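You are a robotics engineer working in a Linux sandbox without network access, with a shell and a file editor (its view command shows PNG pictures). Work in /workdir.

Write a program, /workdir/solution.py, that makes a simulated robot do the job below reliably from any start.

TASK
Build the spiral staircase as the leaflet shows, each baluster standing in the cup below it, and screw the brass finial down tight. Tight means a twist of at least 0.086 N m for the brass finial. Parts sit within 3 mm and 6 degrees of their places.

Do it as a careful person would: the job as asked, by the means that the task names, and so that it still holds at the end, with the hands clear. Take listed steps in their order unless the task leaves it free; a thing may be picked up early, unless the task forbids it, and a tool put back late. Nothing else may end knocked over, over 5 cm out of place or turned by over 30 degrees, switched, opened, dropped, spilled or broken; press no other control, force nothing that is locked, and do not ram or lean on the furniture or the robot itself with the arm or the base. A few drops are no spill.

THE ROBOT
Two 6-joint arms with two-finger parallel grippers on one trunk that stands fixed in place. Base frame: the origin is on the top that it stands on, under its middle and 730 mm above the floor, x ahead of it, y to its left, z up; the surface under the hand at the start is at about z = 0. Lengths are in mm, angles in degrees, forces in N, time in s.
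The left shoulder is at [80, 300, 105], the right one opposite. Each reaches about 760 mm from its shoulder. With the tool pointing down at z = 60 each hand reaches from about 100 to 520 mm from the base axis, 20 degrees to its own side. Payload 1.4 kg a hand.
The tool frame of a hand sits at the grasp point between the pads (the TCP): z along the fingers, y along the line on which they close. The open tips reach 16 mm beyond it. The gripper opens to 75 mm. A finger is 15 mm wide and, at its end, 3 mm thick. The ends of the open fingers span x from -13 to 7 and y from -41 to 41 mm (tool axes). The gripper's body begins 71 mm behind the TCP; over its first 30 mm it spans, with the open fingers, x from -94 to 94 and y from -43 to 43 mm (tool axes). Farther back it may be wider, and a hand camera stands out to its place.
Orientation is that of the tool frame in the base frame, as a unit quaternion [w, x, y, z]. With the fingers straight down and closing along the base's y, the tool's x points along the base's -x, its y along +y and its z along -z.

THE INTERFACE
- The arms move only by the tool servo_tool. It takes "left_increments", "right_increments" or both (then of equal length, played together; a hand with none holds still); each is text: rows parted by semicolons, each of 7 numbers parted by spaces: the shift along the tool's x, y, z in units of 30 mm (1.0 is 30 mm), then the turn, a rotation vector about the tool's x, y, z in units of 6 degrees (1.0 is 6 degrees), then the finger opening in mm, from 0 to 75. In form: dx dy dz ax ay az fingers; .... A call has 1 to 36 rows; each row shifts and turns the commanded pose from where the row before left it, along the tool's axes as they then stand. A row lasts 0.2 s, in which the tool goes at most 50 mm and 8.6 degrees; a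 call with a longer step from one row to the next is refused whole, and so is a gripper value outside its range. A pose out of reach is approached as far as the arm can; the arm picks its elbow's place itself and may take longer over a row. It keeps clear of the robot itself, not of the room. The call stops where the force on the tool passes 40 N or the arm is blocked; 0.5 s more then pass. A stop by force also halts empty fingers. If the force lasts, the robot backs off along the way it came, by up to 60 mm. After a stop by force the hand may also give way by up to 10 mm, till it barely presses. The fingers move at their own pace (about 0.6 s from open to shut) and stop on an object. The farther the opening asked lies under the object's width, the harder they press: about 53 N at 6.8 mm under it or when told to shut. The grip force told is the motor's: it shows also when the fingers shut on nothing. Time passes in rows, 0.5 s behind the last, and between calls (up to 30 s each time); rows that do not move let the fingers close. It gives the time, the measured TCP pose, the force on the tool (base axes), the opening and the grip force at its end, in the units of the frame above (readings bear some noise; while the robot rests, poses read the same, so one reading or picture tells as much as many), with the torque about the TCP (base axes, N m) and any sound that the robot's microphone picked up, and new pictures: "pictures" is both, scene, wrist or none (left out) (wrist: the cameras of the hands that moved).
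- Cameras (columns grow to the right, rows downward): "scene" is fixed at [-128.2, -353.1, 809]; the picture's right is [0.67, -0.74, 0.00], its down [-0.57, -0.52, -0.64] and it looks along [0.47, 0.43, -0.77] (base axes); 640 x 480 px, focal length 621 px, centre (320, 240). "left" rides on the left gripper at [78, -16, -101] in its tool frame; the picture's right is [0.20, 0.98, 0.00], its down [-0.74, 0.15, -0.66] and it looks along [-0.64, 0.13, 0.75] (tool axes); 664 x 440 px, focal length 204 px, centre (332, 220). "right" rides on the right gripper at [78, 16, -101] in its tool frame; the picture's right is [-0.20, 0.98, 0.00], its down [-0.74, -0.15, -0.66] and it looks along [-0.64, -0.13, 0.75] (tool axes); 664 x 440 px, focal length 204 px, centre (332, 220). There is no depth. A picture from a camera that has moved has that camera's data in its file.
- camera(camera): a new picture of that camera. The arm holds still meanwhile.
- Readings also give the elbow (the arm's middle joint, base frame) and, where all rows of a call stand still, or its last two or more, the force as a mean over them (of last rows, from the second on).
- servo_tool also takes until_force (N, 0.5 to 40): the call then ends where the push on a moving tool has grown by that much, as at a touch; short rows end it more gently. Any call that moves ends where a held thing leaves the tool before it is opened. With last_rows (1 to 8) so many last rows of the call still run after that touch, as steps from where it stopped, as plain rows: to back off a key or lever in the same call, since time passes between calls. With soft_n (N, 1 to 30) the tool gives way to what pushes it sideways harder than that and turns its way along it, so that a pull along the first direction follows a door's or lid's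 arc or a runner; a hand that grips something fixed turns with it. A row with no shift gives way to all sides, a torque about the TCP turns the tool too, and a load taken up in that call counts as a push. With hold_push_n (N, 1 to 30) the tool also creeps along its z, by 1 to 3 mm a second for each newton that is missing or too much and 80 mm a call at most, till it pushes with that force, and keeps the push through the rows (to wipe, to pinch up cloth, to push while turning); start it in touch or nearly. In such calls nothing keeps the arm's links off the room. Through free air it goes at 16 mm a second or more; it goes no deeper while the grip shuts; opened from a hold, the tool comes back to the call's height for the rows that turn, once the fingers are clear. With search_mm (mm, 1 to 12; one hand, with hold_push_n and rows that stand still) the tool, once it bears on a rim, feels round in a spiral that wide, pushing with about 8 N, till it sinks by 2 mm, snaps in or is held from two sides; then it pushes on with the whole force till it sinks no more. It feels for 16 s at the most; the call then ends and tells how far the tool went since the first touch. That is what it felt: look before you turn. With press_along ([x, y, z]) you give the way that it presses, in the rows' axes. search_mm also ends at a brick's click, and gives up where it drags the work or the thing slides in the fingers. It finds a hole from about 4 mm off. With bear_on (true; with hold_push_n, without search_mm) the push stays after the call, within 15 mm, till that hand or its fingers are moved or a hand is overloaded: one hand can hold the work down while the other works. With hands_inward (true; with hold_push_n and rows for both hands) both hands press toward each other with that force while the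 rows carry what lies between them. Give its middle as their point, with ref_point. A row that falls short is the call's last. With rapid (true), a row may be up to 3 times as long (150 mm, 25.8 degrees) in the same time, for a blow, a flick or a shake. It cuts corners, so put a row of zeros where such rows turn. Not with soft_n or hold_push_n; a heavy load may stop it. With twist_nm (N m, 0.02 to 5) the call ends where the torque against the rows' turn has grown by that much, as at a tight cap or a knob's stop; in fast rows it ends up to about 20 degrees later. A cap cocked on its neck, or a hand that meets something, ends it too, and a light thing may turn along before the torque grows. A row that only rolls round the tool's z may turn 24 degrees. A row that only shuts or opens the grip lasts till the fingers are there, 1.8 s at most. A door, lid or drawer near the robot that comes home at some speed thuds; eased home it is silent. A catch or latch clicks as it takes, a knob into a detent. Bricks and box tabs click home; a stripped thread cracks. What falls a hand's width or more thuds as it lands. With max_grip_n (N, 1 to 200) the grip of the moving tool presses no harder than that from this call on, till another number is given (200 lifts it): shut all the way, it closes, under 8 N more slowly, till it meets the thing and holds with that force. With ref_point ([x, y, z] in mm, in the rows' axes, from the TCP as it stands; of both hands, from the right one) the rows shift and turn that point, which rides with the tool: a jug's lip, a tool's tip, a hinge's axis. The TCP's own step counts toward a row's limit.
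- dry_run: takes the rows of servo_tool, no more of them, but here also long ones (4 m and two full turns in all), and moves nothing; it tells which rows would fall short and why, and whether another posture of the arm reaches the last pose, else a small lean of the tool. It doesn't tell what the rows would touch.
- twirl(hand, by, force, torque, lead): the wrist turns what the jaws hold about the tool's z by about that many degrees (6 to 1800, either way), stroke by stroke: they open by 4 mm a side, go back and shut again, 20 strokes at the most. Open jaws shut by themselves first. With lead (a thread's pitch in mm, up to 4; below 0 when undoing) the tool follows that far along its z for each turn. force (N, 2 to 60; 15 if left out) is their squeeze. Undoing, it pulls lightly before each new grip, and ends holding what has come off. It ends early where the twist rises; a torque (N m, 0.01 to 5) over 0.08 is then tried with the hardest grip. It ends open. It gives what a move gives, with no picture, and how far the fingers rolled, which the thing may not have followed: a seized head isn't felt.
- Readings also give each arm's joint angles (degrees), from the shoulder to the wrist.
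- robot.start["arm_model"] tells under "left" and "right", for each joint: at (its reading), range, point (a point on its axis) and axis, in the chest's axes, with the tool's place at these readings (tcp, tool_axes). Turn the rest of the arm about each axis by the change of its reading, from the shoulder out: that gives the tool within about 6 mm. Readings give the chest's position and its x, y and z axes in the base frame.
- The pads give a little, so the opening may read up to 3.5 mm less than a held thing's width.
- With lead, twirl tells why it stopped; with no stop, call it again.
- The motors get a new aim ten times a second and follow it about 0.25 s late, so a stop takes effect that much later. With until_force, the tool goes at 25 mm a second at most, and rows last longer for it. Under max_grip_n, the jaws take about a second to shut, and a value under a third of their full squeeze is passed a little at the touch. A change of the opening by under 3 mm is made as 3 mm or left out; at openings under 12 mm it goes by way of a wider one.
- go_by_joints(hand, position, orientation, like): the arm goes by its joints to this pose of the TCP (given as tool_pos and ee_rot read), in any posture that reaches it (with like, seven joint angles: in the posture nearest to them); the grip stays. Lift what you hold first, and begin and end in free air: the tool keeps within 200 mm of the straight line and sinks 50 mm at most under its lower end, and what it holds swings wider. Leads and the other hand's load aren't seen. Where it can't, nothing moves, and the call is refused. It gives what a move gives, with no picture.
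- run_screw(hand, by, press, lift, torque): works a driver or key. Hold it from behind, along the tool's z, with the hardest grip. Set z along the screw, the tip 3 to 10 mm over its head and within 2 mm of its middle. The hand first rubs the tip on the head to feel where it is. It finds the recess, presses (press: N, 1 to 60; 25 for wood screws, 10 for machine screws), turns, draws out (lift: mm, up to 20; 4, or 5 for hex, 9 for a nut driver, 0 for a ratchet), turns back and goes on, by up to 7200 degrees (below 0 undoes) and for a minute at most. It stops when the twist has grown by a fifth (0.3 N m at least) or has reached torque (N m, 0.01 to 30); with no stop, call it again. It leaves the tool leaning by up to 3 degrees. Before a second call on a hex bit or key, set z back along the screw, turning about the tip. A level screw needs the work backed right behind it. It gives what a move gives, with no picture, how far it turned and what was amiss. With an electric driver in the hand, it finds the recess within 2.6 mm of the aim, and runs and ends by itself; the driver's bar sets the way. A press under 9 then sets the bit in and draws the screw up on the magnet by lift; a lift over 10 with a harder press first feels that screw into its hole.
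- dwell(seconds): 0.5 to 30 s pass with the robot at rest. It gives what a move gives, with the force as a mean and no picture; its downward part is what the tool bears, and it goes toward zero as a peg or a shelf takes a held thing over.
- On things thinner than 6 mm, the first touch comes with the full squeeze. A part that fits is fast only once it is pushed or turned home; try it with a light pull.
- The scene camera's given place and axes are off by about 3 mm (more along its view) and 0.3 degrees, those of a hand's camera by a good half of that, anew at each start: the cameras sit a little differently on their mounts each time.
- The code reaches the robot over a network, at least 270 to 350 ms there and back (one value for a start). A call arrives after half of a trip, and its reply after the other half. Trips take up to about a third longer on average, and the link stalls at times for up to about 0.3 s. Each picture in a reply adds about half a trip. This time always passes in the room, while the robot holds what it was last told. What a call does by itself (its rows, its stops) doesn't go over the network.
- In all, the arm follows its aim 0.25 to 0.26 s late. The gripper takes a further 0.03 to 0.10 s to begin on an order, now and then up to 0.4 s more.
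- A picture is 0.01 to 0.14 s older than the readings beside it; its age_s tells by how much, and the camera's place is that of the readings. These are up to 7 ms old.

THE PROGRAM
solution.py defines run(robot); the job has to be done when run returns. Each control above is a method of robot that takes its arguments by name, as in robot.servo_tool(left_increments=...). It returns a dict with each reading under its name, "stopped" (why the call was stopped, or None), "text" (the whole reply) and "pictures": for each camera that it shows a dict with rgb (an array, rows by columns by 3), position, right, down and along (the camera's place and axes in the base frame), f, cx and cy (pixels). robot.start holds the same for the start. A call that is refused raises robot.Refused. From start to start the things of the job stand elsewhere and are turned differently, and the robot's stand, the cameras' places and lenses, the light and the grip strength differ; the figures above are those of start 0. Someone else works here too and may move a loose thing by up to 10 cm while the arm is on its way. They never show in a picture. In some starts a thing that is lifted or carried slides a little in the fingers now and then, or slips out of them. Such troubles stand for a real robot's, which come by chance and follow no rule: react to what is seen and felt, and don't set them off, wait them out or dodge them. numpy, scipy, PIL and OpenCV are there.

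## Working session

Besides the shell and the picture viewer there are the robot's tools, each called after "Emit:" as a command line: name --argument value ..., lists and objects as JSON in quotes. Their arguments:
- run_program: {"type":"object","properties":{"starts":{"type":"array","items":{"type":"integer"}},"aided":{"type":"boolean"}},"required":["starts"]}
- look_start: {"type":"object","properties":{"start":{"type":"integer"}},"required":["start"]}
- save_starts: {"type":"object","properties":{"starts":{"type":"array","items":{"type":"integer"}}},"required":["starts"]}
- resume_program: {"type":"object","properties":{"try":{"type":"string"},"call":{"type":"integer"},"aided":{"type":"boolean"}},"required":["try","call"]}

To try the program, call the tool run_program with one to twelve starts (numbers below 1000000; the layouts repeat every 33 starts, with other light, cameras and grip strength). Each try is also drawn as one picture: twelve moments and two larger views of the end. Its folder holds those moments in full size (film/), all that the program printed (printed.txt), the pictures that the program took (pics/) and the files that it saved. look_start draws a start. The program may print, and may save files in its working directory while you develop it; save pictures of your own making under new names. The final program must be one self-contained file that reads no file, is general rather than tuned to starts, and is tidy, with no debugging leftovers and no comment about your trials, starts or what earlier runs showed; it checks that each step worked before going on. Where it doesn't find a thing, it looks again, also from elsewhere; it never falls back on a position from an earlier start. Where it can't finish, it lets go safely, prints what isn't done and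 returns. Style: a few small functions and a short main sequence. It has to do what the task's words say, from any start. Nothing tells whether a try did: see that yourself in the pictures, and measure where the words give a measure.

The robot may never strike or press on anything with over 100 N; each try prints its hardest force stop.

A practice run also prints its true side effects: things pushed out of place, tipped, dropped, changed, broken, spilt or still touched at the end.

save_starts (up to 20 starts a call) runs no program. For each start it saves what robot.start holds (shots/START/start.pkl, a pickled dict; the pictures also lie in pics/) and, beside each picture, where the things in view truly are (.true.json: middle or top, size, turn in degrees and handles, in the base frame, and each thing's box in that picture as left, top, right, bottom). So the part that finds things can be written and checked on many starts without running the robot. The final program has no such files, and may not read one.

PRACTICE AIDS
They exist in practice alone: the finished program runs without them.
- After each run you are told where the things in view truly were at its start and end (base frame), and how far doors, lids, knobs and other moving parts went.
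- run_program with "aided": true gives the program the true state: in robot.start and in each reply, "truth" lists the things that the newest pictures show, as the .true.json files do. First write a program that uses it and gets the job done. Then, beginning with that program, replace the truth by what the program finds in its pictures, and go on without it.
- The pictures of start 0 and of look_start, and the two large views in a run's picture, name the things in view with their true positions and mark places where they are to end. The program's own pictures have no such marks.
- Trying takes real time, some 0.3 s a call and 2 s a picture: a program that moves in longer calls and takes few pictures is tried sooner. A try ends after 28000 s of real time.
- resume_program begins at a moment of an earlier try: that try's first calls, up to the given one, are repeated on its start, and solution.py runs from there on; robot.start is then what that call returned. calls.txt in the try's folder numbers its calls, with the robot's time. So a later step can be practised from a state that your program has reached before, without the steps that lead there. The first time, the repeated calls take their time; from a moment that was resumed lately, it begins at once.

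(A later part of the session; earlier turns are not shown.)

Emit:
run_program --starts '[100,101,103,104,105,109,121,122,124,125,126,128]' --aided true

```text
start 100: the program ran to its end; ended at 3203 s after 1101 calls; force stops 0; side effects: none; picture: runs/048_start100/film.png
truly, at the start (base frame, mm): tiled stair base middle [376.0, 416.0, 109.0], turned 90.0 degrees; stair tread middle [270.0, 268.0, 42.0], turned -90.0 degrees; stair tread middle [144.0, 606.0, 35.0], turned 114.0 degrees; stair tread middle [365.0, 283.0, 40.0], turned 8.0 degrees; stair tread middle [142.0, 222.0, 35.0], turned 80.0 degrees; stair tread middle [454.0, 268.0, 42.0], turned -90.0 degrees; stair tread middle [460.0, 154.0, 42.0], turned -161.0 degrees; stair tread middle [111.0, 435.0, 35.0], turned -160.0 degrees; stair landing middle [369.0, 568.0, 42.0], turned 90.0 degrees; pole sleeve middle [242.0, 420.0, 33.0], turned -90.0 degrees; newel post middle [242.0, 370.0, 39.0], turned -90.0 degrees; brass finial middle [236.0, 627.0, 11.0], turned 82.0 degrees; door gable middle [435.0, -354.0, 74.0], turned 0.0 degrees; potting bench middle [312.0, -375.0, 22.0], turned -90.0 degrees; crested ridge middle [445.0, -190.0, 21.0], turned -90.0 degrees; cactus house footing middle [320.0, -190.0, 56.0], turned -90.0 degrees
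truly, at the end (base frame, mm): tiled stair base middle [375.0, 418.0, 109.0], turned 88.0 degrees; stair tread middle [350.0, 434.0, 118.0], turned 135.0 degrees; stair tread middle [391.0, 443.0, 67.0], turned 43.0 degrees; stair tread middle [401.0, 431.0, 51.0], turned 14.0 degrees; stair tread middle [347.0, 405.0, 152.0], turned -166.0 degrees; stair tread middle [361.0, 445.0, 101.0], turned 104.0 degrees; stair tread middle [376.0, 448.0, 84.0], turned 74.0 degrees; stair tread middle [344.0, 419.0, 135.0], turned 164.0 degrees; stair landing middle [367.0, 382.0, 169.0], turned -137.0 degrees; pole sleeve middle [375.0, 418.0, 178.0], turned -71.0 degrees; newel post middle [432.0, 398.0, 48.0], turned -79.0 degrees; brass finial middle [375.0, 418.0, 223.0], turned 137.0 degrees; potting bench middle [312.0, -375.0, 22.0], turned -90.0 degrees; door gable middle [435.0, -354.0, 74.0], turned 0.0 degrees; cactus house footing middle [320.0, -190.0, 56.0], turned -90.0 degrees; crested ridge middle [445.0, -190.0, 21.0], turned -90.0 degrees
built 11 real 3675 troubles 2 ['The staircase is built and the finial is tight.']

start 101: the program ran to its end; ended at 2600 s after 904 calls; force stops 0; side effects: none; picture: runs/048_start101/film.png
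truly, at the start (base frame, mm): tiled stair base middle [359.0, 420.0, 109.0], turned -83.0 degrees; stair tread middle [222.0, 257.0, 38.0], turned -122.0 degrees; stair tread middle [97.0, 486.0, 35.0], turned 105.0 degrees; stair tread middle [362.0, 268.0, 42.0], turned -90.0 degrees; stair tread middle [324.0, 153.0, 40.0], turned -90.0 degrees; stair tread middle [454.0, 268.0, 42.0], turned -90.0 degrees; stair tread middle [603.0, 175.0, 35.0], turned 31.0 degrees; stair tread middle [181.0, 683.0, 35.0], turned -69.0 degrees; stair landing middle [397.0, 666.0, 33.0], turned 122.0 degrees; pole sleeve middle [242.0, 420.0, 33.0], turned -90.0 degrees; newel post middle [242.0, 370.0, 39.0], turned -90.0 degrees; brass finial middle [203.0, 581.0, 9.0], turned 21.0 degrees; door gable middle [435.0, -354.0, 74.0], turned 0.0 degrees; potting bench middle [312.0, -375.0, 22.0], turned -90.0 degrees; crested ridge middle [445.0, -190.0, 21.0], turned -90.0 degrees; cactus house footing middle [320.0, -190.0, 56.0], turned -90.0 degrees
truly, at the end (base frame, mm): tiled stair base middle [359.0, 421.0, 109.0], turned -83.0 degrees; stair tread middle [387.0, 409.0, 118.0], turned -35.0 degrees; stair tread middle [363.0, 391.0, 84.0], turned -97.0 degrees; stair tread middle [377.0, 397.0, 101.0], turned -66.0 degrees; stair tread middle [335.0, 404.0, 51.0], turned -158.0 degrees; stair tread middle [347.0, 393.0, 67.0], turned -127.0 degrees; stair tread middle [384.0, 439.0, 152.0], turned 23.0 degrees; stair tread middle [389.0, 424.0, 135.0], turned -6.0 degrees; stair landing middle [361.0, 457.0, 169.0], turned 53.0 degrees; pole sleeve middle [359.0, 421.0, 178.0], turned -93.0 degrees; newel post middle [300.0, 432.0, 48.0], turned 144.0 degrees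; brass finial middle [359.0, 421.0, 223.0], turned -140.0 degrees; potting bench middle [312.0, -375.0, 22.0], turned -90.0 degrees; blue cactus planter middle [243.0, -331.0, 17.0], turned -87.0 degrees; door gable middle [435.0, -354.0, 74.0], turned 0.0 degrees; cactus house footing middle [320.0, -190.0, 56.0], turned -90.0 degrees
built 11 real 3070 troubles 2 ['The staircase is built and the finial is tight.']

start 103: the program ran to its end; ended at 2539 s after 891 calls; force stops 0; side effects: none; picture: runs/048_start103/film.png
truly, at the start (base frame, mm): tiled stair base middle [354.0, 216.0, 109.0], turned -97.0 degrees; stair tread middle [170.0, 255.0, 35.0], turned -81.0 degrees; stair tread middle [171.0, 152.0, 35.0], turned -61.0 degrees; stair tread middle [362.0, 68.0, 42.0], turned -90.0 degrees; stair tread middle [362.0, -29.0, 42.0], turned -90.0 degrees; stair tread middle [454.0, 68.0, 42.0], turned -90.0 degrees; stair tread middle [515.0, -44.0, 37.0], turned 36.0 degrees; stair tread middle [156.0, 414.0, 35.0], turned -133.0 degrees; stair landing middle [429.0, 437.0, 35.0], turned 106.0 degrees; pole sleeve middle [242.0, 220.0, 33.0], turned -90.0 degrees; newel post middle [242.0, 170.0, 39.0], turned -90.0 degrees; brass finial middle [482.0, 155.0, 9.0], turned 27.0 degrees; glazed side panel middle [433.0, -194.0, 45.0], turned -90.0 degrees; glazed side panel middle [471.0, -194.0, 45.0], turned -90.0 degrees; crested ridge middle [445.0, -390.0, 21.0], turned -90.0 degrees; cactus house footing middle [320.0, -390.0, 56.0], turned -90.0 degrees
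truly, at the end (base frame, mm): tiled stair base middle [353.0, 216.0, 109.0], turned -98.0 degrees; stair tread middle [383.0, 211.0, 135.0], turned -21.0 degrees; stair tread middle [334.0, 193.0, 67.0], turned -142.0 degrees; stair tread middle [364.0, 188.0, 101.0], turned -80.0 degrees; stair tread middle [349.0, 186.0, 84.0], turned -111.0 degrees; stair tread middle [325.0, 205.0, 51.0], turned -173.0 degrees; stair tread middle [377.0, 197.0, 118.0], turned -51.0 degrees; stair tread middle [381.0, 227.0, 152.0], turned 8.0 degrees; stair landing middle [364.0, 250.0, 169.0], turned 38.0 degrees; pole sleeve middle [353.0, 216.0, 178.0], turned -93.0 degrees; newel post middle [298.0, 242.0, 48.0], turned -52.0 degrees; brass finial middle [353.0, 216.0, 223.0], turned 154.0 degrees; cactus house footing middle [320.0, -390.0, 56.0], turned -90.0 degrees; blue cactus planter middle [243.0, -531.0, 17.0], turned -87.0 degrees; glazed roof panel middle [260.0, -182.0, 9.0], turned -90.0 degrees; potting bench middle [312.0, -575.0, 22.0], turned -90.0 degrees
built 11 real 3026 troubles 0 ['The staircase is built and the finial is tight.']

start 104: the program ran to its end; ended at 3803 s after 1267 calls; force stops 0; side effects: none; picture: runs/048_start104/film.png
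truly, at the start (base frame, mm): tiled stair base middle [400.0, 507.0, 109.0], turned -88.0 degrees; stair tread middle [127.0, 424.0, 35.0], turned -124.0 degrees; stair tread middle [210.0, 266.0, 37.0], turned -166.0 degrees; stair tread middle [362.0, 368.0, 42.0], turned -90.0 degrees; stair tread middle [362.0, 271.0, 42.0], turned -90.0 degrees; stair tread middle [318.0, 727.0, 37.0], turned 103.0 degrees; stair tread middle [575.0, 228.0, 35.0], turned -178.0 degrees; stair tread middle [164.0, 551.0, 35.0], turned -112.0 degrees; stair landing middle [451.0, 679.0, 33.0], turned 16.0 degrees; pole sleeve middle [242.0, 520.0, 33.0], turned -90.0 degrees; newel post middle [242.0, 470.0, 39.0], turned -90.0 degrees; brass finial middle [133.0, 670.0, 9.0], turned -153.0 degrees; potting bench middle [312.0, -275.0, 22.0], turned -90.0 degrees; door gable middle [435.0, -254.0, 74.0], turned 0.0 degrees; blue cactus planter middle [243.0, -231.0, 17.0], turned -87.0 degrees; glazed side panel middle [433.0, 106.0, 45.0], turned -90.0 degrees
truly, at the end (base frame, mm): tiled stair base middle [396.0, 510.0, 109.0], turned -91.0 degrees; stair tread middle [426.0, 509.0, 135.0], turned -15.0 degrees; stair tread middle [422.0, 494.0, 118.0], turned -44.0 degrees; stair tread middle [380.0, 485.0, 68.0], turned -135.0 degrees; stair tread middle [369.0, 496.0, 51.0], turned -165.0 degrees; stair tread middle [410.0, 483.0, 101.0], turned -74.0 degrees; stair tread middle [423.0, 524.0, 152.0], turned 15.0 degrees; stair tread middle [395.0, 480.0, 84.0], turned -105.0 degrees; stair landing middle [402.0, 545.0, 169.0], turned 45.0 degrees; pole sleeve middle [396.0, 510.0, 178.0], turned -64.0 degrees; newel post middle [338.0, 529.0, 48.0], turned -177.0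 degrees; brass finial middle [396.0, 510.0, 223.0], turned 143.0 degrees; potting bench middle [312.0, -275.0, 22.0], turned -90.0 degrees; blue cactus planter middle [243.0, -231.0, 17.0], turned -87.0 degrees; door gable middle [435.0, -254.0, 74.0], turned 0.0 degrees; glazed roof panel middle [260.0, 118.0, 9.0], turned -90.0 degrees
built 11 real 3971 troubles 3 ['The staircase is built and the finial is tight.']

start 105: the program ran to its end; ended at 2869 s after 983 calls; force stops 0; side effects: none; picture: runs/048_start105/film.png
truly, at the start (base frame, mm): tiled stair base middle [366.0, 136.0, 109.0], turned -89.0 degrees; stair tread middle [134.0, 27.0, 35.0], turned 140.0 degrees; stair tread middle [293.0, -140.0, 40.0], turned 115.0 degrees; stair tread middle [362.0, -32.0, 42.0], turned -90.0 degrees; stair tread middle [429.0, -126.0, 40.0], turned -11.0 degrees; stair tread middle [454.0, -32.0, 42.0], turned -90.0 degrees; stair tread middle [635.0, -66.0, 35.0], turned 119.0 degrees; stair tread middle [209.0, 182.0, 37.0], turned 164.0 degrees; stair landing middle [369.0, 325.0, 36.0], turned 132.0 degrees; pole sleeve middle [242.0, 120.0, 33.0], turned -90.0 degrees; newel post middle [242.0, 70.0, 39.0], turned -90.0 degrees; brass finial middle [271.0, -34.0, 14.0], turned -43.0 degrees; glazed side panel middle [433.0, -294.0, 45.0], turned -90.0 degrees; glazed side panel middle [471.0, -294.0, 45.0], turned -90.0 degrees; glazed roof panel middle [352.0, -282.0, 9.0], turned -90.0 degrees; glazed roof panel middle [260.0, -282.0, 9.0], turned -90.0 degrees
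truly, at the end (base frame, mm): tiled stair base middle [365.0, 138.0, 109.0], turned -89.0 degrees; stair tread middle [365.0, 108.0, 84.0], turned -102.0 degrees; stair tread middle [391.0, 123.0, 118.0], turned -42.0 degrees; stair tread middle [339.0, 123.0, 51.0], turned -164.0 degrees; stair tread middle [395.0, 138.0, 135.0], turned -13.0 degrees; stair tread middle [350.0, 112.0, 67.0], turned -133.0 degrees; stair tread middle [391.0, 153.0, 152.0], turned 17.0 degrees; stair tread middle [380.0, 112.0, 101.0], turned -72.0 degrees; stair landing middle [370.0, 174.0, 169.0], turned 46.0 degrees; pole sleeve middle [365.0, 138.0, 178.0], turned -136.0 degrees; newel post middle [307.0, 155.0, 48.0], turned -108.0 degrees; brass finial middle [365.0, 138.0, 223.0], turned 135.0 degrees; glazed roof panel middle [260.0, -282.0, 9.0], turned -90.0 degrees; cactus house footing middle [320.0, -490.0, 56.0], turned -90.0 degrees; glazed roof panel middle [352.0, -282.0, 9.0], turned -90.0 degrees; glazed side panel middle [433.0, -294.0, 45.0], turned -90.0 degrees
built 11 real 3311 troubles 0 ['The staircase is built and the finial is tight.']

start 109: the program ran to its end; ended at 2827 s after 969 calls; force stops 0; side effects: none; picture: runs/048_start109/film.png
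truly, at the start (base frame, mm): tiled stair base middle [413.0, 134.0, 109.0], turned -88.0 degrees; stair tread middle [142.0, 95.0, 35.0], turned -177.0 degrees; stair tread middle [236.0, -108.0, 38.0], turned -97.0 degrees; stair tread middle [234.0, 208.0, 38.0], turned -132.0 degrees; stair tread middle [362.0, -129.0, 42.0], turned -90.0 degrees; stair tread middle [454.0, -32.0, 42.0], turned -90.0 degrees; stair tread middle [478.0, -136.0, 42.0], turned -126.0 degrees; stair tread middle [338.0, 403.0, 35.0], turned -52.0 degrees; stair landing middle [441.0, 346.0, 33.0], turned 59.0 degrees; pole sleeve middle [242.0, 120.0, 33.0], turned -90.0 degrees; newel post middle [242.0, 70.0, 39.0], turned -90.0 degrees; brass finial middle [124.0, 1.0, 9.0], turned -127.0 degrees; glazed side panel middle [433.0, -294.0, 45.0], turned -90.0 degrees; glazed side panel middle [471.0, -294.0, 45.0], turned -90.0 degrees; glazed roof panel middle [352.0, -282.0, 9.0], turned -90.0 degrees; glazed roof panel middle [260.0, -282.0, 9.0], turned -90.0 degrees
truly, at the end (base frame, mm): tiled stair base middle [413.0, 134.0, 109.0], turned -89.0 degrees; stair tread middle [440.0, 149.0, 152.0], turned 17.0 degrees; stair tread middle [398.0, 109.0, 68.0], turned -133.0 degrees; stair tread middle [443.0, 134.0, 135.0], turned -13.0 degrees; stair tread middle [413.0, 105.0, 84.0], turned -102.0 degrees; stair tread middle [428.0, 109.0, 101.0], turned -72.0 degrees; stair tread middle [439.0, 120.0, 118.0], turned -42.0 degrees; stair tread middle [387.0, 120.0, 51.0], turned -163.0 degrees; stair landing middle [418.0, 170.0, 169.0], turned 46.0 degrees; pole sleeve middle [413.0, 135.0, 178.0], turned -119.0 degrees; newel post middle [355.0, 152.0, 48.0],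 turned -110.0 degrees; brass finial middle [413.0, 134.0, 223.0], turned 35.0 degrees; glazed roof panel middle [260.0, -282.0, 9.0], turned -90.0 degrees; cactus house footing middle [320.0, -490.0, 56.0], turned -90.0 degrees; glazed roof panel middle [352.0, -282.0, 9.0], turned -90.0 degrees; glazed side panel middle [433.0, -294.0, 45.0], turned -90.0 degrees
built 11 real 3210 troubles 2 ['The staircase is built and the finial is tight.']

start 121: the program ran to its end; ended at 2385 s after 837 calls; force stops 0; side effects: none; picture: runs/048_start121/film.png
truly, at the start (base frame, mm): tiled stair base middle [360.0, 107.0, 109.0], turned -84.0 degrees; stair tread middle [127.0, 111.0, 35.0], turned -5.0 degrees; stair tread middle [170.0, -100.0, 35.0], turned 15.0 degrees; stair tread middle [362.0, -32.0, 42.0], turned -90.0 degrees; stair tread middle [362.0, -129.0, 42.0], turned -90.0 degrees; stair tread middle [454.0, -32.0, 42.0], turned -90.0 degrees; stair tread middle [454.0, -129.0, 42.0], turned -90.0 degrees; stair tread middle [345.0, 261.0, 40.0], turned 79.0 degrees; stair landing middle [453.0, 258.0, 33.0], turned 86.0 degrees; pole sleeve middle [242.0, 120.0, 33.0], turned -90.0 degrees; newel post middle [242.0, 70.0, 39.0], turned -90.0 degrees; brass finial middle [167.0, 10.0, 9.0], turned 92.0 degrees; glazed side panel middle [433.0, -294.0, 45.0], turned -90.0 degrees; glazed side panel middle [471.0, -294.0, 45.0], turned -90.0 degrees; glazed roof panel middle [352.0, -282.0, 9.0], turned -90.0 degrees; glazed roof panel middle [260.0, -282.0, 9.0], turned -90.0 degrees
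truly, at the end (base frame, mm): tiled stair base middle [361.0, 108.0, 109.0], turned -84.0 degrees; stair tread middle [391.0, 110.0, 135.0], turned -7.0 degrees; stair tread middle [385.0, 125.0, 152.0], turned 22.0 degrees; stair tread middle [335.0, 91.0, 51.0], turned -159.0 degrees; stair tread middle [363.0, 78.0, 84.0], turned -98.0 degrees; stair tread middle [347.0, 81.0, 68.0], turned -128.0 degrees; stair tread middle [378.0, 83.0, 101.0], turned -67.0 degrees; stair tread middle [388.0, 95.0, 118.0], turned -37.0 degrees; stair landing middle [362.0, 144.0, 169.0], turned 52.0 degrees; pole sleeve middle [360.0, 108.0, 178.0], turned -114.0 degrees; newel post middle [301.0, 120.0, 48.0], turned -116.0 degrees; brass finial middle [361.0, 108.0, 223.0], turned 122.0 degrees; glazed roof panel middle [260.0, -282.0, 9.0], turned -90.0 degrees; cactus house footing middle [320.0, -490.0, 56.0], turned -90.0 degrees; glazed roof panel middle [352.0, -282.0, 9.0], turned -90.0 degrees; glazed side panel middle [433.0, -294.0, 45.0], turned -90.0 degrees
built 11 real 2844 troubles 1 ['The staircase is built and the finial is tight.']

start 122: the program ran to its end; ended at 2924 s after 1012 calls; force stops 0; side effects: none; picture: runs/048_start122/film.png
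truly, at the start (base frame, mm): tiled stair base middle [405.0, 135.0, 109.0], turned 173.0 degrees; stair tread middle [270.0, -32.0, 42.0], turned -90.0 degrees; stair tread middle [270.0, -129.0, 42.0], turned -90.0 degrees; stair tread middle [362.0, -32.0, 42.0], turned -90.0 degrees; stair tread middle [590.0, -83.0, 35.0], turned -1.0 degrees; stair tread middle [157.0, -38.0, 35.0], turned -115.0 degrees; stair tread middle [425.0, -139.0, 40.0], turned -110.0 degrees; stair tread middle [221.0, 384.0, 35.0], turned 100.0 degrees; stair landing middle [424.0, 339.0, 33.0], turned -120.0 degrees; pole sleeve middle [242.0, 120.0, 33.0], turned -90.0 degrees; newel post middle [242.0, 70.0, 39.0], turned -90.0 degrees; brass finial middle [166.0, 167.0, 9.0], turned 14.0 degrees; glazed side panel middle [433.0, -294.0, 45.0], turned -90.0 degrees; glazed side panel middle [471.0, -294.0, 45.0], turned -90.0 degrees; glazed roof panel middle [352.0, -282.0, 9.0], turned -90.0 degrees; glazed roof panel middle [260.0, -282.0, 9.0], turned -90.0 degrees
truly, at the end (base frame, mm): tiled stair base middle [403.0, 134.0, 109.0], turned 172.0 degrees; stair tread middle [375.0, 124.0, 101.0], turned -171.0 degrees; stair tread middle [380.0, 154.0, 67.0], turned 127.0 degrees; stair tread middle [373.0, 139.0, 84.0], turned 158.0 degrees; stair tread middle [413.0, 106.0, 152.0], turned -83.0 degrees; stair tread middle [384.0, 111.0, 118.0], turned -142.0 degrees; stair tread middle [393.0, 163.0, 51.0], turned 97.0 degrees; stair tread middle [398.0, 105.0, 135.0], turned -112.0 degrees; stair landing middle [437.0, 123.0, 169.0], turned -53.0 degrees; pole sleeve middle [403.0, 135.0, 178.0], turned -109.0 degrees; newel post middle [430.0, 189.0, 48.0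], turned -141.0 degrees; brass finial middle [403.0, 134.0, 223.0], turned 50.0 degrees; glazed roof panel middle [260.0, -282.0, 9.0], turned -90.0 degrees; cactus house footing middle [320.0, -490.0, 56.0], turned -90.0 degrees; glazed roof panel middle [352.0, -282.0, 9.0], turned -90.0 degrees; glazed side panel middle [433.0, -294.0, 45.0], turned -90.0 degrees
built 11 real 3414 troubles 3 ['The staircase is built and the finial is tight.']

start 124: the program ran to its end; ended at 2564 s after 899 calls; force stops 0; side effects: none; picture: runs/048_start124/film.png
truly, at the start (base frame, mm): tiled stair base middle [357.0, 325.0, 109.0], turned 180.0 degrees; stair tread middle [155.0, 149.0, 35.0], turned -163.0 degrees; stair tread middle [270.0, 71.0, 42.0], turned -90.0 degrees; stair tread middle [362.0, 168.0, 42.0], turned -90.0 degrees; stair tread middle [149.0, 386.0, 35.0], turned -162.0 degrees; stair tread middle [454.0, 168.0, 42.0], turned -90.0 degrees; stair tread middle [530.0, 18.0, 35.0], turned 101.0 degrees; stair tread middle [294.0, 582.0, 35.0], turned 164.0 degrees; stair landing middle [456.0, 517.0, 33.0], turned -121.0 degrees; pole sleeve middle [242.0, 320.0, 33.0], turned -90.0 degrees; newel post middle [242.0, 270.0, 39.0], turned -90.0 degrees; brass finial middle [340.0, 76.0, 14.0], turned -4.0 degrees; crested ridge middle [445.0, -290.0, 21.0], turned -90.0 degrees; cactus house footing middle [320.0, -290.0, 56.0], turned -90.0 degrees; door gable middle [435.0, -454.0, 74.0], turned 0.0 degrees; glazed side panel middle [433.0, -94.0, 45.0], turned -90.0 degrees
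truly, at the end (base frame, mm): tiled stair base middle [343.0, 339.0, 109.0], turned 175.0 degrees; stair tread middle [337.0, 309.0, 135.0], turned -113.0 degrees; stair tread middle [314.0, 328.0, 101.0], turned -172.0 degrees; stair tread middle [323.0, 315.0, 118.0], turned -142.0 degrees; stair tread middle [353.0, 310.0, 152.0], turned -83.0 degrees; stair tread middle [313.0, 343.0, 84.0], turned 158.0 degrees; stair tread middle [319.0, 357.0, 67.0], turned 129.0 degrees; stair tread middle [331.0, 366.0, 51.0], turned 99.0 degrees; stair landing middle [377.0, 328.0, 169.0], turned -53.0 degrees; pole sleeve middle [343.0, 339.0, 178.0], turned -27.0 degrees; newel post middle [366.0, 395.0, 48.0], turned -134.0 degrees; brass finial middle [343.0, 339.0, 223.0], turned 82.0 degrees; blue cactus planter middle [243.0, -431.0, 17.0], turned -87.0 degrees; cactus house footing middle [320.0, -290.0, 56.0], turned -90.0 degrees; potting bench middle [312.0, -475.0, 22.0], turned -90.0 degrees; door gable middle [435.0, -454.0, 74.0], turned 0.0 degrees
built 11 real 2925 troubles 1 ['The staircase is built and the finial is tight.']

start 125: the program ran to its end; ended at 2708 s after 921 calls; force stops 0; side effects: none; picture: runs/048_start125/film.png
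truly, at the start (base frame, mm): tiled stair base middle [304.0, 113.0, 109.0], turned -167.0 degrees; stair tread middle [220.0, -32.0, 42.0], turned -90.0 degrees; stair tread middle [153.0, -132.0, 36.0], turned 105.0 degrees; stair tread middle [102.0, 5.0, 35.0], turned 130.0 degrees; stair tread middle [303.0, -116.0, 42.0], turned -99.0 degrees; stair tread middle [404.0, -32.0, 42.0], turned -90.0 degrees; stair tread middle [424.0, -140.0, 41.0], turned 13.0 degrees; stair tread middle [399.0, 297.0, 35.0], turned -104.0 degrees; stair landing middle [66.0, 143.0, 33.0], turned 88.0 degrees; pole sleeve middle [192.0, 120.0, 33.0], turned -90.0 degrees; newel post middle [192.0, 70.0, 39.0], turned -90.0 degrees; brass finial middle [221.0, 364.0, 9.0], turned 67.0 degrees; glazed side panel middle [383.0, -294.0, 45.0], turned -90.0 degrees; glazed side panel middle [421.0, -294.0, 45.0], turned -90.0 degrees; glazed roof panel middle [302.0, -282.0, 9.0], turned -90.0 degrees; staircase leaflet middle [570.0, 193.0, 133.0], turned -91.0 degrees
truly, at the end (base frame, mm): tiled stair base middle [303.0, 111.0, 109.0], turned -166.0 degrees; stair tread middle [280.0, 91.0, 101.0], turned -152.0 degrees; stair tread middle [308.0, 81.0, 135.0], turned -93.0 degrees; stair tread middle [322.0, 87.0, 152.0], turned -64.0 degrees; stair tread middle [293.0, 83.0, 118.0], turned -123.0 degrees; stair tread middle [274.0, 105.0, 84.0], turned 178.0 degrees; stair tread middle [283.0, 134.0, 51.0], turned 119.0 degrees; stair tread middle [275.0, 121.0, 67.0], turned 148.0 degrees; stair landing middle [339.0, 112.0, 169.0], turned -34.0 degrees; pole sleeve middle [303.0, 111.0, 178.0], turned -114.0 degrees; newel post middle [307.0, 172.0, 48.0], turned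 -85.0 degrees; brass finial middle [303.0, 111.0, 223.0], turned -2.0 degrees; glazed roof panel middle [210.0, -282.0, 9.0], turned -90.0 degrees; cactus house footing middle [270.0, -490.0, 56.0], turned -90.0 degrees; glazed roof panel middle [302.0, -282.0, 9.0], turned -90.0 degrees; glazed side panel middle [383.0, -294.0, 45.0], turned -90.0 degrees
built 11 real 3150 troubles 4 ['The staircase is built and the finial is tight.']

start 126: the program ran to its end; ended at 2555 s after 882 calls; force stops 0; side effects: none; picture: runs/048_start126/film.png
truly, at the start (base frame, mm): tiled stair base middle [360.0, 329.0, 109.0], turned -83.0 degrees; stair tread middle [270.0, 168.0, 42.0], turned -90.0 degrees; stair tread middle [154.0, 135.0, 35.0], turned 10.0 degrees; stair tread middle [362.0, 168.0, 42.0], turned -90.0 degrees; stair tread middle [300.0, 63.0, 42.0], turned 142.0 degrees; stair tread middle [454.0, 168.0, 42.0], turned -90.0 degrees; stair tread middle [454.0, 71.0, 42.0], turned -90.0 degrees; stair tread middle [124.0, 470.0, 35.0], turned 98.0 degrees; stair landing middle [445.0, 524.0, 33.0], turned 112.0 degrees; pole sleeve middle [242.0, 320.0, 33.0], turned -90.0 degrees; newel post middle [242.0, 270.0, 39.0], turned -90.0 degrees; brass finial middle [134.0, 216.0, 9.0], turned 82.0 degrees; crested ridge middle [445.0, -290.0, 21.0], turned -90.0 degrees; cactus house footing middle [320.0, -290.0, 56.0], turned -90.0 degrees; door gable middle [435.0, -454.0, 74.0], turned 0.0 degrees; glazed side panel middle [433.0, -94.0, 45.0], turned -90.0 degrees
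truly, at the end (base frame, mm): tiled stair base middle [357.0, 327.0, 109.0], turned -85.0 degrees; stair tread middle [344.0, 301.0, 68.0], turned -129.0 degrees; stair tread middle [383.0, 344.0, 152.0], turned 20.0 degrees; stair tread middle [384.0, 314.0, 118.0], turned -39.0 degrees; stair tread middle [387.0, 329.0, 135.0], turned -9.0 degrees; stair tread middle [332.0, 311.0, 51.0], turned -160.0 degrees; stair tread middle [359.0, 297.0, 84.0], turned -99.0 degrees; stair tread middle [374.0, 302.0, 101.0], turned -69.0 degrees; stair landing middle [360.0, 363.0, 169.0], turned 50.0 degrees; pole sleeve middle [357.0, 327.0, 178.0], turned 163.0 degrees; newel post middle [298.0, 341.0, 48.0], turned -43.0 degrees; brass finial middle [357.0, 327.0, 223.0], turned 154.0 degrees; blue cactus planter middle [243.0, -431.0, 17.0], turned -87.0 degrees; potting bench middle [312.0, -475.0, 22.0], turned -90.0 degrees; cactus house footing middle [320.0, -290.0, 56.0], turned -90.0 degrees; door gable middle [435.0, -454.0, 74.0], turned 0.0 degrees
built 11 real 3015 troubles 1 ['The staircase is built and the finial is tight.']

start 128: the program ran to its end; ended at 1663 s after 621 calls; force stops 0; side effects: none; picture: runs/048_start128/film.png
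truly, at the start (base frame, mm): tiled stair base middle [376.0, 129.0, 109.0], turned -89.0 degrees; stair tread middle [270.0, -32.0, 42.0], turned -90.0 degrees; stair tread middle [136.0, -48.0, 35.0], turned -32.0 degrees; stair tread middle [152.0, 152.0, 35.0], turned -130.0 degrees; stair tread middle [362.0, -129.0, 42.0], turned -90.0 degrees; stair tread middle [457.0, -24.0, 40.0], turned -165.0 degrees; stair tread middle [485.0, -150.0, 41.0], turned 49.0 degrees; stair tread middle [254.0, 293.0, 42.0], turned -169.0 degrees; stair landing middle [440.0, 280.0, 33.0], turned 162.0 degrees; pole sleeve middle [242.0, 120.0, 33.0], turned -90.0 degrees; newel post middle [242.0, 70.0, 39.0], turned -90.0 degrees; brass finial middle [339.0, -57.0, 14.0], turned 154.0 degrees; glazed side panel middle [433.0, -294.0, 45.0], turned -90.0 degrees; glazed side panel middle [471.0, -294.0, 45.0], turned -90.0 degrees; glazed roof panel middle [352.0, -282.0, 9.0], turned -90.0 degrees; glazed roof panel middle [260.0, -282.0, 9.0], turned -90.0 degrees
truly, at the end (base frame, mm): tiled stair base middle [390.0, 96.0, 109.0], turned -87.0 degrees; stair tread middle [364.0, 81.0, 51.0], turned -161.0 degrees; stair tread middle [136.0, -48.0, 35.0], turned -32.0 degrees; stair tread middle [152.0, 152.0, 35.0], turned -130.0 degrees; stair tread middle [375.0, 69.0, 67.0], turned -131.0 degrees; stair tread middle [391.0, 65.0, 84.0], turned -100.0 degrees; stair tread middle [421.0, 99.0, 101.0], turned -7.0 degrees; stair tread middle [254.0, 293.0, 42.0], turned -169.0 degrees; stair landing middle [440.0, 280.0, 33.0], turned 162.0 degrees; pole sleeve middle [242.0, 120.0, 33.0], turned -90.0 degrees; newel post middle [331.0, 112.0, 48.0], turned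 -106.0 degrees; brass finial middle [339.0, -57.0, 14.0], turned 154.0 degrees; glazed roof panel middle [260.0, -282.0, 9.0], turned -90.0 degrees; cactus house footing middle [320.0, -490.0, 56.0], turned -90.0 degrees; glazed roof panel middle [352.0, -282.0, 9.0], turned -90.0 degrees; glazed side panel middle [433.0, -294.0, 45.0], turned -90.0 degrees
built 4 real 1911 troubles 6 ['Not done: part 5, a tread, and those after it are not in place.']
```

```bash
cd /workdir; grep Trouble runs/048_start*/log.txt | cut -c1-160; grep "STACK inspect" runs/048_start*/log.txt | cut -c1-220; cat tmp/lb.sh; grep -n STEP runs/048_start128/log.txt | cut -c1-100
```

```text
runs/048_start100/log.txt: 182   538 Trouble: the tread sticks on the pole.
runs/048_start100/log.txt: 543  1537 Trouble: neither hand can get at the next tread.
runs/048_start101/log.txt: 465  1297 Trouble: the left arm was stopped: stopped in row 7 (left hand): the held thing left the tool; the commanded pose is now th
runs/048_start101/log.txt: 504  1411 Trouble: the left arm cannot reach a pose.
runs/048_start104/log.txt: 263   819 Trouble: a tread is nowhere to be seen.
runs/048_start104/log.txt: 920  2736 Trouble: something is in the way of the left hand.
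runs/048_start104/log.txt:1030  3052 Trouble: the finial does not go on.
runs/048_start109/log.txt: 367  1049 Trouble: the tread sticks on the pole.
runs/048_start109/log.txt: 729  2067 Trouble: the finial has turned in the fingers.
runs/048_start121/log.txt: 589  1603 Trouble: the finial lies the other way round.
runs/048_start122/log.txt: 332   910 Trouble: the tread has turned in the fingers.
runs/048_start122/log.txt: 338   927 Trouble: the tread has turned in the fingers.
runs/048_start122/log.txt: 754  2098 Trouble: the finial is not where it was.
runs/048_start124/log.txt: 340   920 Trouble: the tread has turned in the fingers.
runs/048_start125/log.txt: 498  1397 Trouble: the base is not where it should be.
runs/048_start125/log.txt: 510  1430 Trouble: the base is not where it should be.
runs/048_start125/log.txt: 546  1540 Trouble: the landing has turned in the fingers.
runs/048_start125/log.txt: 569  1626 Trouble: the base is not where it should be.
runs/048_start126/log.txt: 583  1620 Trouble: the sleeve lies askew in the fingers.
runs/048_start128/log.txt: 362  1000 Trouble: the tread sticks on the pole.
runs/048_start128/log.txt: 444  1215 Trouble: the tread sticks on the pole.
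runs/048_start128/log.txt: 466  1257 Trouble: the tread is not where it should be.
runs/048_start128/log.txt: 530  1427 Trouble: the tread sticks on the pole.
runs/048_start128/log.txt: 533  1429 Trouble: the left arm cannot reach a pose.
runs/048_start128/log.txt: 608  1629 Trouble: the tread has turned in the fingers.
runs/048_start100/log.txt:1101  3203    STACK inspect -0.7 [375.0, 418.0] 88.0 p48:-79/0 t51:1/0 t67:0/0 t84:1/0 t101:1/0 t118:2/0 t135:1/0 t152:1/0 l169:0/0 s178:-71/0 f223:137/0
runs/048_start101/log.txt: 904  2600    STACK inspect -1.6 [359.0, 421.0] -83.0 p48:144/0 t51:0/0 t67:1/0 t84:1/0 t101:2/0 t118:3/0 t135:2/0 t152:1/0 l169:1/0 s178:-93/0 f223:-140/0
runs/048_start103/log.txt: 891  2538    STACK inspect -0.2 [353.0, 216.0] -98.0 p48:-52/0 t51:0/0 t67:1/0 t84:2/0 t101:3/0 t118:2/0 t135:2/0 t152:1/0 l169:1/0 s178:-93/0 f223:154/0
runs/048_start104/log.txt:1267  3803    STACK inspect -1.7 [396.0, 510.0] -91.0 p48:-177/0 t51:1/0 t68:1/0 t84:1/0 t101:2/0 t118:2/0 t135:1/0 t152:1/0 l169:1/0 s178:-64/0 f223:143/0
runs/048_start105/log.txt: 983  2869    STACK inspect 0.5 [365.0, 138.0] -89.0 p48:-108/0 t51:0/0 t67:1/0 t84:2/0 t101:2/0 t118:2/0 t135:1/0 t152:1/0 l169:0/0 s178:-136/0 f223:135/0
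runs/048_start109/log.txt: 969  2827    STACK inspect -0.7 [413.0, 134.0] -89.0 p48:-110/0 t51:1/0 t68:1/0 t84:2/0 t101:2/0 t118:2/0 t135:1/0 t152:1/0 l169:0/0 s178:-119/0 f223:35/0
runs/048_start121/log.txt: 837  2385    STACK inspect 1.1 [361.0, 108.0] -84.0 p48:-116/0 t51:0/0 t68:1/0 t84:1/0 t101:2/0 t118:2/0 t135:2/0 t152:1/0 l169:1/0 s178:-114/0 f223:122/0
runs/048_start122/log.txt:1012  2924    STACK inspect -0.7 [403.0, 134.0] 172.0 p48:-141/0 t51:0/0 t67:0/0 t84:1/0 t101:2/0 t118:1/0 t135:1/0 t152:0/0 l169:0/0 s178:-109/0 f223:50/0
runs/048_start124/log.txt: 857  2447    STACK inspect -5.0 [343.0, 339.0] 175.0 p48:-134/0 t51:-1/0 t67:-1/0 t84:-2/0 t101:-2/0 t118:-3/0 t135:-3/0 t152:-4/0 l169:-4/0 s178:-28/0 f223:82/0
runs/048_start125/log.txt: 921  2708    STACK inspect -3.0 [303.0, 111.0] -166.0 p48:-85/0 t51:0/0 t67:-1/0 t84:-1/0 t101:-1/0 t118:-2/0 t135:-2/0 t152:-3/0 l169:-3/0 s178:-114/0 f223:-2/0
runs/048_start126/log.txt: 882  2554    STACK inspect -2.2 [357.0, 327.0] -85.0 p48:-43/0 t51:0/0 t68:1/0 t84:1/0 t101:1/0 t118:1/0 t135:1/0 t152:0/0 l169:0/0 s178:163/0 f223:154/0
#!/bin/sh
# lb.sh RUN fromcall tocall [width] [exclude]
awk -v a=$2 -v b=$3 '$1+0>=a && $1+0<=b && $1 ~ /^[0-9]+$/' runs/$1/log.txt | grep -v -E "${5:-steady  right|STEP}" | sed 's/ T\[[^]]*109\].*$//; s/  */ /g; s/\[ /[/g; s/ \]/]/g; s/^ *\([0-9]*\) [0-9]*/\1/; s/ base \[.*//; s/\.[0-9]\([] ]\)/\1/g; s/\.\([] ]\)/\1/g' | cut -c1-${4:-140}
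19:  90   227 STEP 1 newel post cpu 40 mem 185
25: 104   295 STEP 1 newel post cpu 41 mem 240
34: 123   351 STEP 2 tread cpu 43 mem 240
40: 137   394 STEP 2 tread cpu 47 mem 240
51: 170   480 STEP 3 tread cpu 50 mem 240
57: 185   525 STEP 3 tread cpu 54 mem 240
67: 213   597 STEP 4 tread cpu 58 mem 240
72: 227   640 STEP 4 tread cpu 61 mem 240
87: 270   757 STEP 5 tread cpu 65 mem 240
93: 284   797 STEP 5 tread cpu 68 mem 240
104: 314   875 STEP 5 tread cpu 72 mem 240
109: 326   910 STEP 5 tread cpu 75 mem 240
114: 364  1003 STEP 5 tread cpu 79 mem 240
123: 393  1074 STEP 5 tread cpu 84 mem 240
130: 414  1134 STEP 5 tread cpu 89 mem 240
135: 446  1218 STEP 5 tread cpu 93 mem 240
143: 468  1261 STEP 5 tread cpu 98 mem 240
152: 481  1295 STEP 5 tread cpu 104 mem 240
159: 497  1341 STEP 5 tread cpu 108 mem 240
164: 532  1429 STEP 5 tread cpu 112 mem 240
170: 535  1436 STEP 5 tread cpu 116 mem 240
178: 555  1488 STEP 5 tread cpu 119 mem 240
185: 582  1561 STEP 5 tread cpu 123 mem 240
191: 591  1586 STEP 5 tread cpu 125 mem 240
197: 604  1619 STEP 5 tread cpu 128 mem 240
204: 610  1632 STEP 5 tread cpu 130 mem 240
```

```bash
cd /workdir && sed -n '87,260p' runs/048_start128/log.txt | sed 's/  */ /g; s/\[ /[/g; s/ \]/]/g' | cut -c1-210
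```

```text
 270 757 STEP 5 tread cpu 65 mem 240
 270 757 take left tread@[475. -175. 6.] b-65/50 False
 274 769 refit True tread [489.2 -147.4 45.9] y50 T[485 -150 41] y49 t2 lag[0.2 0.9 3.6] Lt0.81
 276 774 refit True tread [488.4 -146.8 45.5] y50 T[485 -150 41] y49 t2 lag[-0.7 1.6 -0.8] Lt0.78
 278 778 refit True tread [487.7 -147.1 45.1] y50 T[485 -150 41] y49 t2 lag[-0.6 0.2 0.2] Lt0.73
 284 797 took hand[0. 0. 0.][0. 0. -0.2] w2.9 Lt0.55 Lt0.38 Lt0.31 Lt0.29
 284 797 STEP 5 tread cpu 68 mem 240
 284 797 thread 190.0
 289 815 sight [0.2 1.5 164.1] a192.3 hand[0.3 -1.8 -0.3][1.9 -0.7 2.1] w2.9 lag[-0.1 0.1 -0.4] Lt0.70 Lr0.91 base [378.5 132.6] T[376 129 109] y-89 t0
 292 822 sight [-0.1 -1.1 158.] a187.3 hand[0.4 -1.3 -0.1][2.2 -0.1 -0.5] w2.9 lag[-0.6 0. -0.2] Lt0.64 Lr0.94 base [378.5 132.6] T[376 129 109] y-89 t0
 294 827 sight [0.2 0.5 158.1] a189.9 hand[0.3 -1.6 -0.2][2.4 0. -0.5] w2.9 lag[0.2 0.2 0.7] Lt0.66 Lr0.93 base [378.5 132.6] T[376 129 109] y-89 t0
 296 834 sight [-0.4 3.5 143.6] a190.4 hand[0.1 -3.3 -0.3][2. 0.1 -0.] w2.9 lag[1.3 -0.2 0.7] Lt0.64 Lr1.01 base [378.5 132.6] T[376 129 109] y-89 t0
 296 834 lower [378.5 132.6 65.] ..
 309 863 lags -1 3 15 2 1 2 2 1 3 0 0 way [[142.0, 190.0], [7.0, 190.0]]
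 309 863 set_home 190.0
 310 863 sight [-0.5 0.2 5.9] a190.1 hand[0.3 -1.8 -0.][2.9 0.4 -0.3] w2.9 lag[0.8 0.7 0.2] Lt0.68 Lt0.86 base [378.2 132.8] T[376 129 109] y-89 t0
 314 875 accept False [-0.1 -0.1 0.7] [3.2 1.4 -169.5] tread [359.7 159. 101.7] y118 T[357 153 101] y117 t2 Lt0.78 Lt0.84
 314 875 STEP 5 tread cpu 72 mem 240
 314 875 take left tread@[380. 134. 67.] b-65/50 True
 319 891 refit True tread [358.9 160. 101.6] y118 T[357 153 101] y117 t2 lag[-0.6 -0.6 -1.3] Lt0.72
 322 900 refit True tread [359.5 159.4 101.2] y117 T[357 153 101] y117 t2 lag[0.6 -0.3 1.5] Lt0.71
 326 910 took hand[-2.2 -5.2 4.2][-1.5 2.7 4.5] w3.8 Lt0.66
 326 910 STEP 5 tread cpu 75 mem 240
 326 910 lower [380. 133.9 65.] ..
 362 1000 Trouble: the tread sticks on the pole.
 362 1000 steady left
 363 1002 steady right
 364 1003 STEP 5 tread cpu 79 mem 240
 365 1003 sight [-0.1 0.1 36.1] a49.4 hand[4.4 -11.3 -2.8][1.6 -0.2 6.2] w3.2 lag[8.2 -0.2 -0.1] Lt0.70 Lt0.63 base [381.6 119.2] T[378 116 112] y-96 t2
 365 1003 lower [381.6 119.2 65.] ..
 383 1048 lags -10 -20 -24 -24 -23 -22 -22 -21 -20 -21 -29 -32 -33 -29 -26 -23 -20 -18 -16 -3 11 10 11 9 8 10 9 10 -12 -20 -23 -24 -22 -22 -20 -20 -9 1 9 5 10 8 7 way [[40.0, 42.0], [7.0, 110.0]]
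 383 1048 set_home 110.0
 384 1048 sight [-0.1 -0.5 8.9] a99.8 hand[3.2 -1.3 -7.5][3.3 -6.5 3.2] w3.2 lag[1.1 -1.5 7.4] Lt0.69 Lt0.78 base [378.2 125.] T[371 130 109] y-83 t0
 386 1053 sight [0.3 -0.4 13.2] a94.4 hand[3.2 7.7 -4.7][6.1 -3.4 -5.3] w2.9 lag[-0.1 -0.8 5.7] Lt0.69 Lt0.84 base [373.5 133.9] T[371 130 109] y-83 t0
 388 1058 sight [0. -0.1 14.7] a100.0 hand[2.6 9.7 -1.5][6.4 -0.6 -7.8] w2.9 lag[0.9 -1.2 5.8] Lt0.66 Lt0.83 base [372.9 135.] T[371 130 109] y-83 t0
 393 1074 accept False [-0. -0.2 1.] [-1.8 1.8 108.5] tread [391.8 160.4 102.1] y42 T[389 155 101] y42 t2 Lt0.82 Lt0.87
 393 1074 STEP 5 tread cpu 84 mem 240
 393 1074 relocate 
 401 1100 take left tread@[373. 135. 67.] b-65/50 True
 405 1111 refit True tread [393.3 159.4 101.9] y43 T[389 155 101] y42 t2 lag[0. 0.2 -0.5] Lt0.77
 407 1116 refit True tread [392.8 158.7 102.2] y42 T[389 155 101] y42 t2 lag[-0.6 0.4 -2.5] Lt0.73
 410 1124 refit True tread [391.8 159.1 101.] y42 T[389 155 101] y42 t2 lag[0.4 -0.3 1.7] Lt0.78
 414 1134 took hand[-1. -7. 3.4][-1.5 2.4 5.2] w3.8 Lt0.68
 414 1134 STEP 5 tread cpu 89 mem 240
 414 1134 lower [373.6 134.7 65.] ..
 444 1215 Trouble: the tread sticks on the pole.
 444 1215 steady left
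 445 1216 steady right
 446 1218 STEP 5 tread cpu 93 mem 240
 447 1218 sight [-0.1 0.2 36.6] a39.7 hand[0.9 -5.4 -1.1][2. -1.3 6.4] w3.2 lag[9.3 -3.3 0.2] Lt0.66 Lt0.83 base [378.9 125.5] T[379 121 109] y-87 t0
 447 1218 lower [378.9 125.5 65.] ..
 465 1257 lags -11 -23 -33 -40 -40 -36 -31 -27 -24 -22 -20 -14 -1 12 12 9 8 9 8 8 8 22 -8 -17 -11 -5 -5 -2 -0 -1 2 1 2 1 3 2 4 2 1 way [[38.0, 37.0], [7.0, 150.0]]
 465 1257 set_home 150.0
 466 1257 Trouble: the tread is not where it should be.
 466 1257 steady left
 467 1260 steady right
 468 1261 STEP 5 tread cpu 98 mem 240
 469 1261 sight [0.5 -0.1 4.8] a156.6 hand[1.6 -9.6 -3.7][-2.2 -6. 9.7] w2.9 lag[0.1 -1.8 0.1] Lt0.36 Lt0.31 Lt0.32 Lt0.53 base [388.3 123.8] T[390 117 109] y-87 t0
 469 1261 lower [388.3 123.8 65.] ..
 472 1272 lags 2 1 way [[4.0, 160.0], [7.0, 145.0]]
 472 1272 set_home 145.0
 473 1272 sight [0.3 -0.4 4.4] a140.0 hand[2.9 -16.7 -3.7][0.3 -1.2 4.6] w3.2 lag[-0.9 -0.8 0.9] Lt0.33 Lt0.35 Lt0.33 Lt0.77 base [392.6 123.2] T[389 118 109] y-87 t0
 475 1277 sight [-0. -0.2 9.4] a154.3 hand[2.8 -16.2 -1.2][0.3 -0.3 11.5] w2.9 lag[0.2 -0.3 0.2] Lt0.46 Lt0.29 Lt0.37 Lt0.78 base [392.6 123.] T[389 118 109] y-87 t0
 477 1282 sight [-0.3 0. 6.6] a143.8 hand[3. -16. -1.][0.1 0.6 9.1] w2.9 lag[-0.4 0.1 -1.2] Lt0.41 Lt0.37 Lt0.27 Lt0.82 base [391.7 122.8] T[389 118 109] y-87 t0
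 481 1295 accept False [0.3 -0.1 1.2] [-3.1 0.6 148.4] tread [392.2 153.7 101.7] y78 T[390 149 101] y78 t2 Lt0.81 Lt0.83
 481 1295 STEP 5 tread cpu 104 mem 240
 481 1295 relocate 
 484 1304 take left tread@[392. 122. 67.] b-65/50 True
 488 1318 refit True tread [394.7 155.7 102.4] y79 T[390 149 101] y78 t2 lag[-0.4 0.7 -2.2] Lt0.80
 490 1323 refit True tread [394.3 155.4 101.8] y78 T[390 149 101] y78 t2 lag[-1.5 1.2 -3.7] Lt0.76
 493 1331 refit True tread [393.2 154.3 101.6] y78 T[390 149 101] y78 t2 lag[0.1 -0.4 -0.3] Lt0.74
 497 1341 took hand[-0.7 -8.3 3.6][-3.4 2. 5.5] w4.2 Lt0.68
 497 1341 STEP 5 tread cpu 108 mem 240
 497 1341 lower [392.8 122.7 65.] ..
 530 1427 Trouble: the tread sticks on the pole.
 530 1427 steady left
 531 1428 steady right
 532 1429 STEP 5 tread cpu 112 mem 240
 533 1429 sight [-0.3 -0.2 36.8] a52.0 hand[1.7 -9.2 -1.3][1.6 -1.4 10.1] w3.2 lag[8.9 -1.9 -0.3] Lt0.84 Lt0.75 base [399.3 111.9] T[396 109 112] y-95 t2
 533 1429 lower [398.1 112.1 69.7] ..
 533 1429 Trouble: the left arm cannot reach a pose.
 533 1429 steady left
 534 1435 steady right
 535 1436 STEP 5 tread cpu 116 mem 240
 536 1436 sight [-0.2 -0.1 36.9] a51.7 hand[-0.1 0.1 -0.1][-0. 0.2 -0.2] w3.2 lag[8.5 -1.8 -0.3] Lt0.86 Lt0.93 base [398.9 112.] T[396 109 112] y-95 t2
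 536 1436 lower [397.5 112.4 69.6] ..
 548 1472 lags -11 -21 -28 -35 -34 -34 -35 -36 -36 -29 -29 -22 -21 -18 -16 -4 8 8 7 21 10 9 11 9 10 2 5 9 9 9 9 4 way [[37.0, 53.0], [7.0, 55.0]]
 548 1472 set_home 55.0
 549 1472 sight [0.5 0.3 13.6] a49.6 hand[0.4 4.3 -0.4][2.1 -0.1 -4.1] w3.2 lag[2.1 -2.3 3.6] Lt0.75 Lt0.79 base [401.1 112.8] T[399 109 109] y-95 t0
 551 1476 sight [0.2 0.1 4.2] a56.2 hand[0.3 3.3 -0.6][2.1 -0.5 -2.4] w3.2 lag[1.2 0.4 -3.] Lt0.82 Lt0.87 base [401.1 112.5] T[399 109 109] y-95 t0
 555 1488 accept False [-0.2 -0.3 0.2] [-0.8 2.4 55.5] tread [431.6 106.3 102.4] y-23 T[430 103 101] y-23 t2 Lt0.91 Lt0.87
 555 1488 STEP 5 tread cpu 119 mem 240
 555 1488 relocate 
 568 1524 take left tread@[401. 113. 67.] b-65/50 True
 572 1535 refit True tread [432.2 105.2 100.6] y-23 T[430 103 101] y-23 t2 lag[0.2 0.8 -3.2] Lt0.87
 574 1540 refit True tread [430.9 104.9 101.4] y-23 T[430 103 101] y-23 t2 lag[-0.9 -0.3 -1.7] Lt0.78
 576 1545 refit True tread [430.4 105.5 101.4] y-23 T[430 103 101] y-23 t2 lag[-0.2 0.1 -1.8] Lt0.85
 582 1561 took hand[0. -0. -0.][-0. -0. -0.] w3.5 Lt0.55 Lt0.34 Lt0.28 Lt0.38
 582 1561 STEP 5 tread cpu 123 mem 240
 582 1561 lower [398.6 113.6 70.8] ..
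 586 1573 lags -9 2 2 way [[-3.0, 70.0], [7.0, 55.0]]
 586 1573 set_home 55.0
 587 1573 sight [-0.4 -0.5 10.2] a55.1 hand[0.6 -4.3 0.3][-1.9 -0.7 3.8] w3.2 lag[1.5 6.2 -0.2] Lt0.73 Lt0.72 base [398.5 115.3] T[397 105 109] y-93 t0
 591 1586 accept False [-0.2 -0.4 -0.1] [-0.3 1.5 61.5] tread [428.8 106.6 102.] y-15 T[427 103 101] y-15 t2 Lt0.87 Lt0.89
 591 1586 STEP 5 tread cpu 125 mem 240
 591 1586 take left tread@[398. 108. 66.] b-65/50 True
 595 1596 refit True tread [429.4 105.6 101.9] y-15 T[427 103 101] y-15 t2 lag[0.8 0.1 -3.6] Lt0.89
 597 1601 refit True tread [428.5 106.2 101.7] y-15 T[427 103 101] y-15 t2 lag[-0.7 0.3 -1.9] Lt0.80
 599 1605 refit True tread [428.8 106.3 101.7] y-15 T[427 103 101] y-15 t2 lag[1.2 1. 0.5] Lt0.80
 604 1619 took hand[0. -0.1 0.][-0.1 -0. 0.] w3.5 Lt0.37 Lt0.74 Lt0.38
 604 1619 STEP 5 tread cpu 128 mem 240
 604 1619 lower [398.1 108.5 65.] ..
 607 1629 lags -0 -0 way [[3.0, 75.0], [7.0, 65.0]]
 607 1629 set_home 65.0
 608 1629 Trouble: the tread has turned in the fingers.
 608 1629 steady left
 609 1631 steady right
 610 1632 STEP 5 tread cpu 130 mem 240
 611 1632 sight [0.1 -0.1 4.] a67.8 hand[-0.1 0.3 0.1][0.8 0.8 -1.9] w3.2 lag[-3.8 2.5 -2.3] Lt0.79 Lt0.64 Lt0.83 Lt0.79 base [391.2 99.7] T[390 96 109] y-87 t0
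 611 1632 lower [391.2 99.7 65.] ..
 614 1642 lags 2 1 way [[5.0, 75.0], [7.0, 65.0]]
 614 1642 set_home 65.0
 615 1642 sight [0.1 0.1 3.3] a65.3 hand[0. -1.2 -0.3][0.4 0.2 0.1] w3.2 lag[0.1 1.3 -2.3] Lt0.83 Lt0.84 base [391.1 99.7] T[390 96 109] y-87 t0
 619 1654 accept False [-0. -0.4 0.2] [-1.7 1.9 63.6] tread [422.3 102.9 101.9] y-7 T[421 99 101] y-7 t2 Lt0.89 Lt0.91
 619 1654 Not done: part 5, a tread, and those after it are not in place.
```

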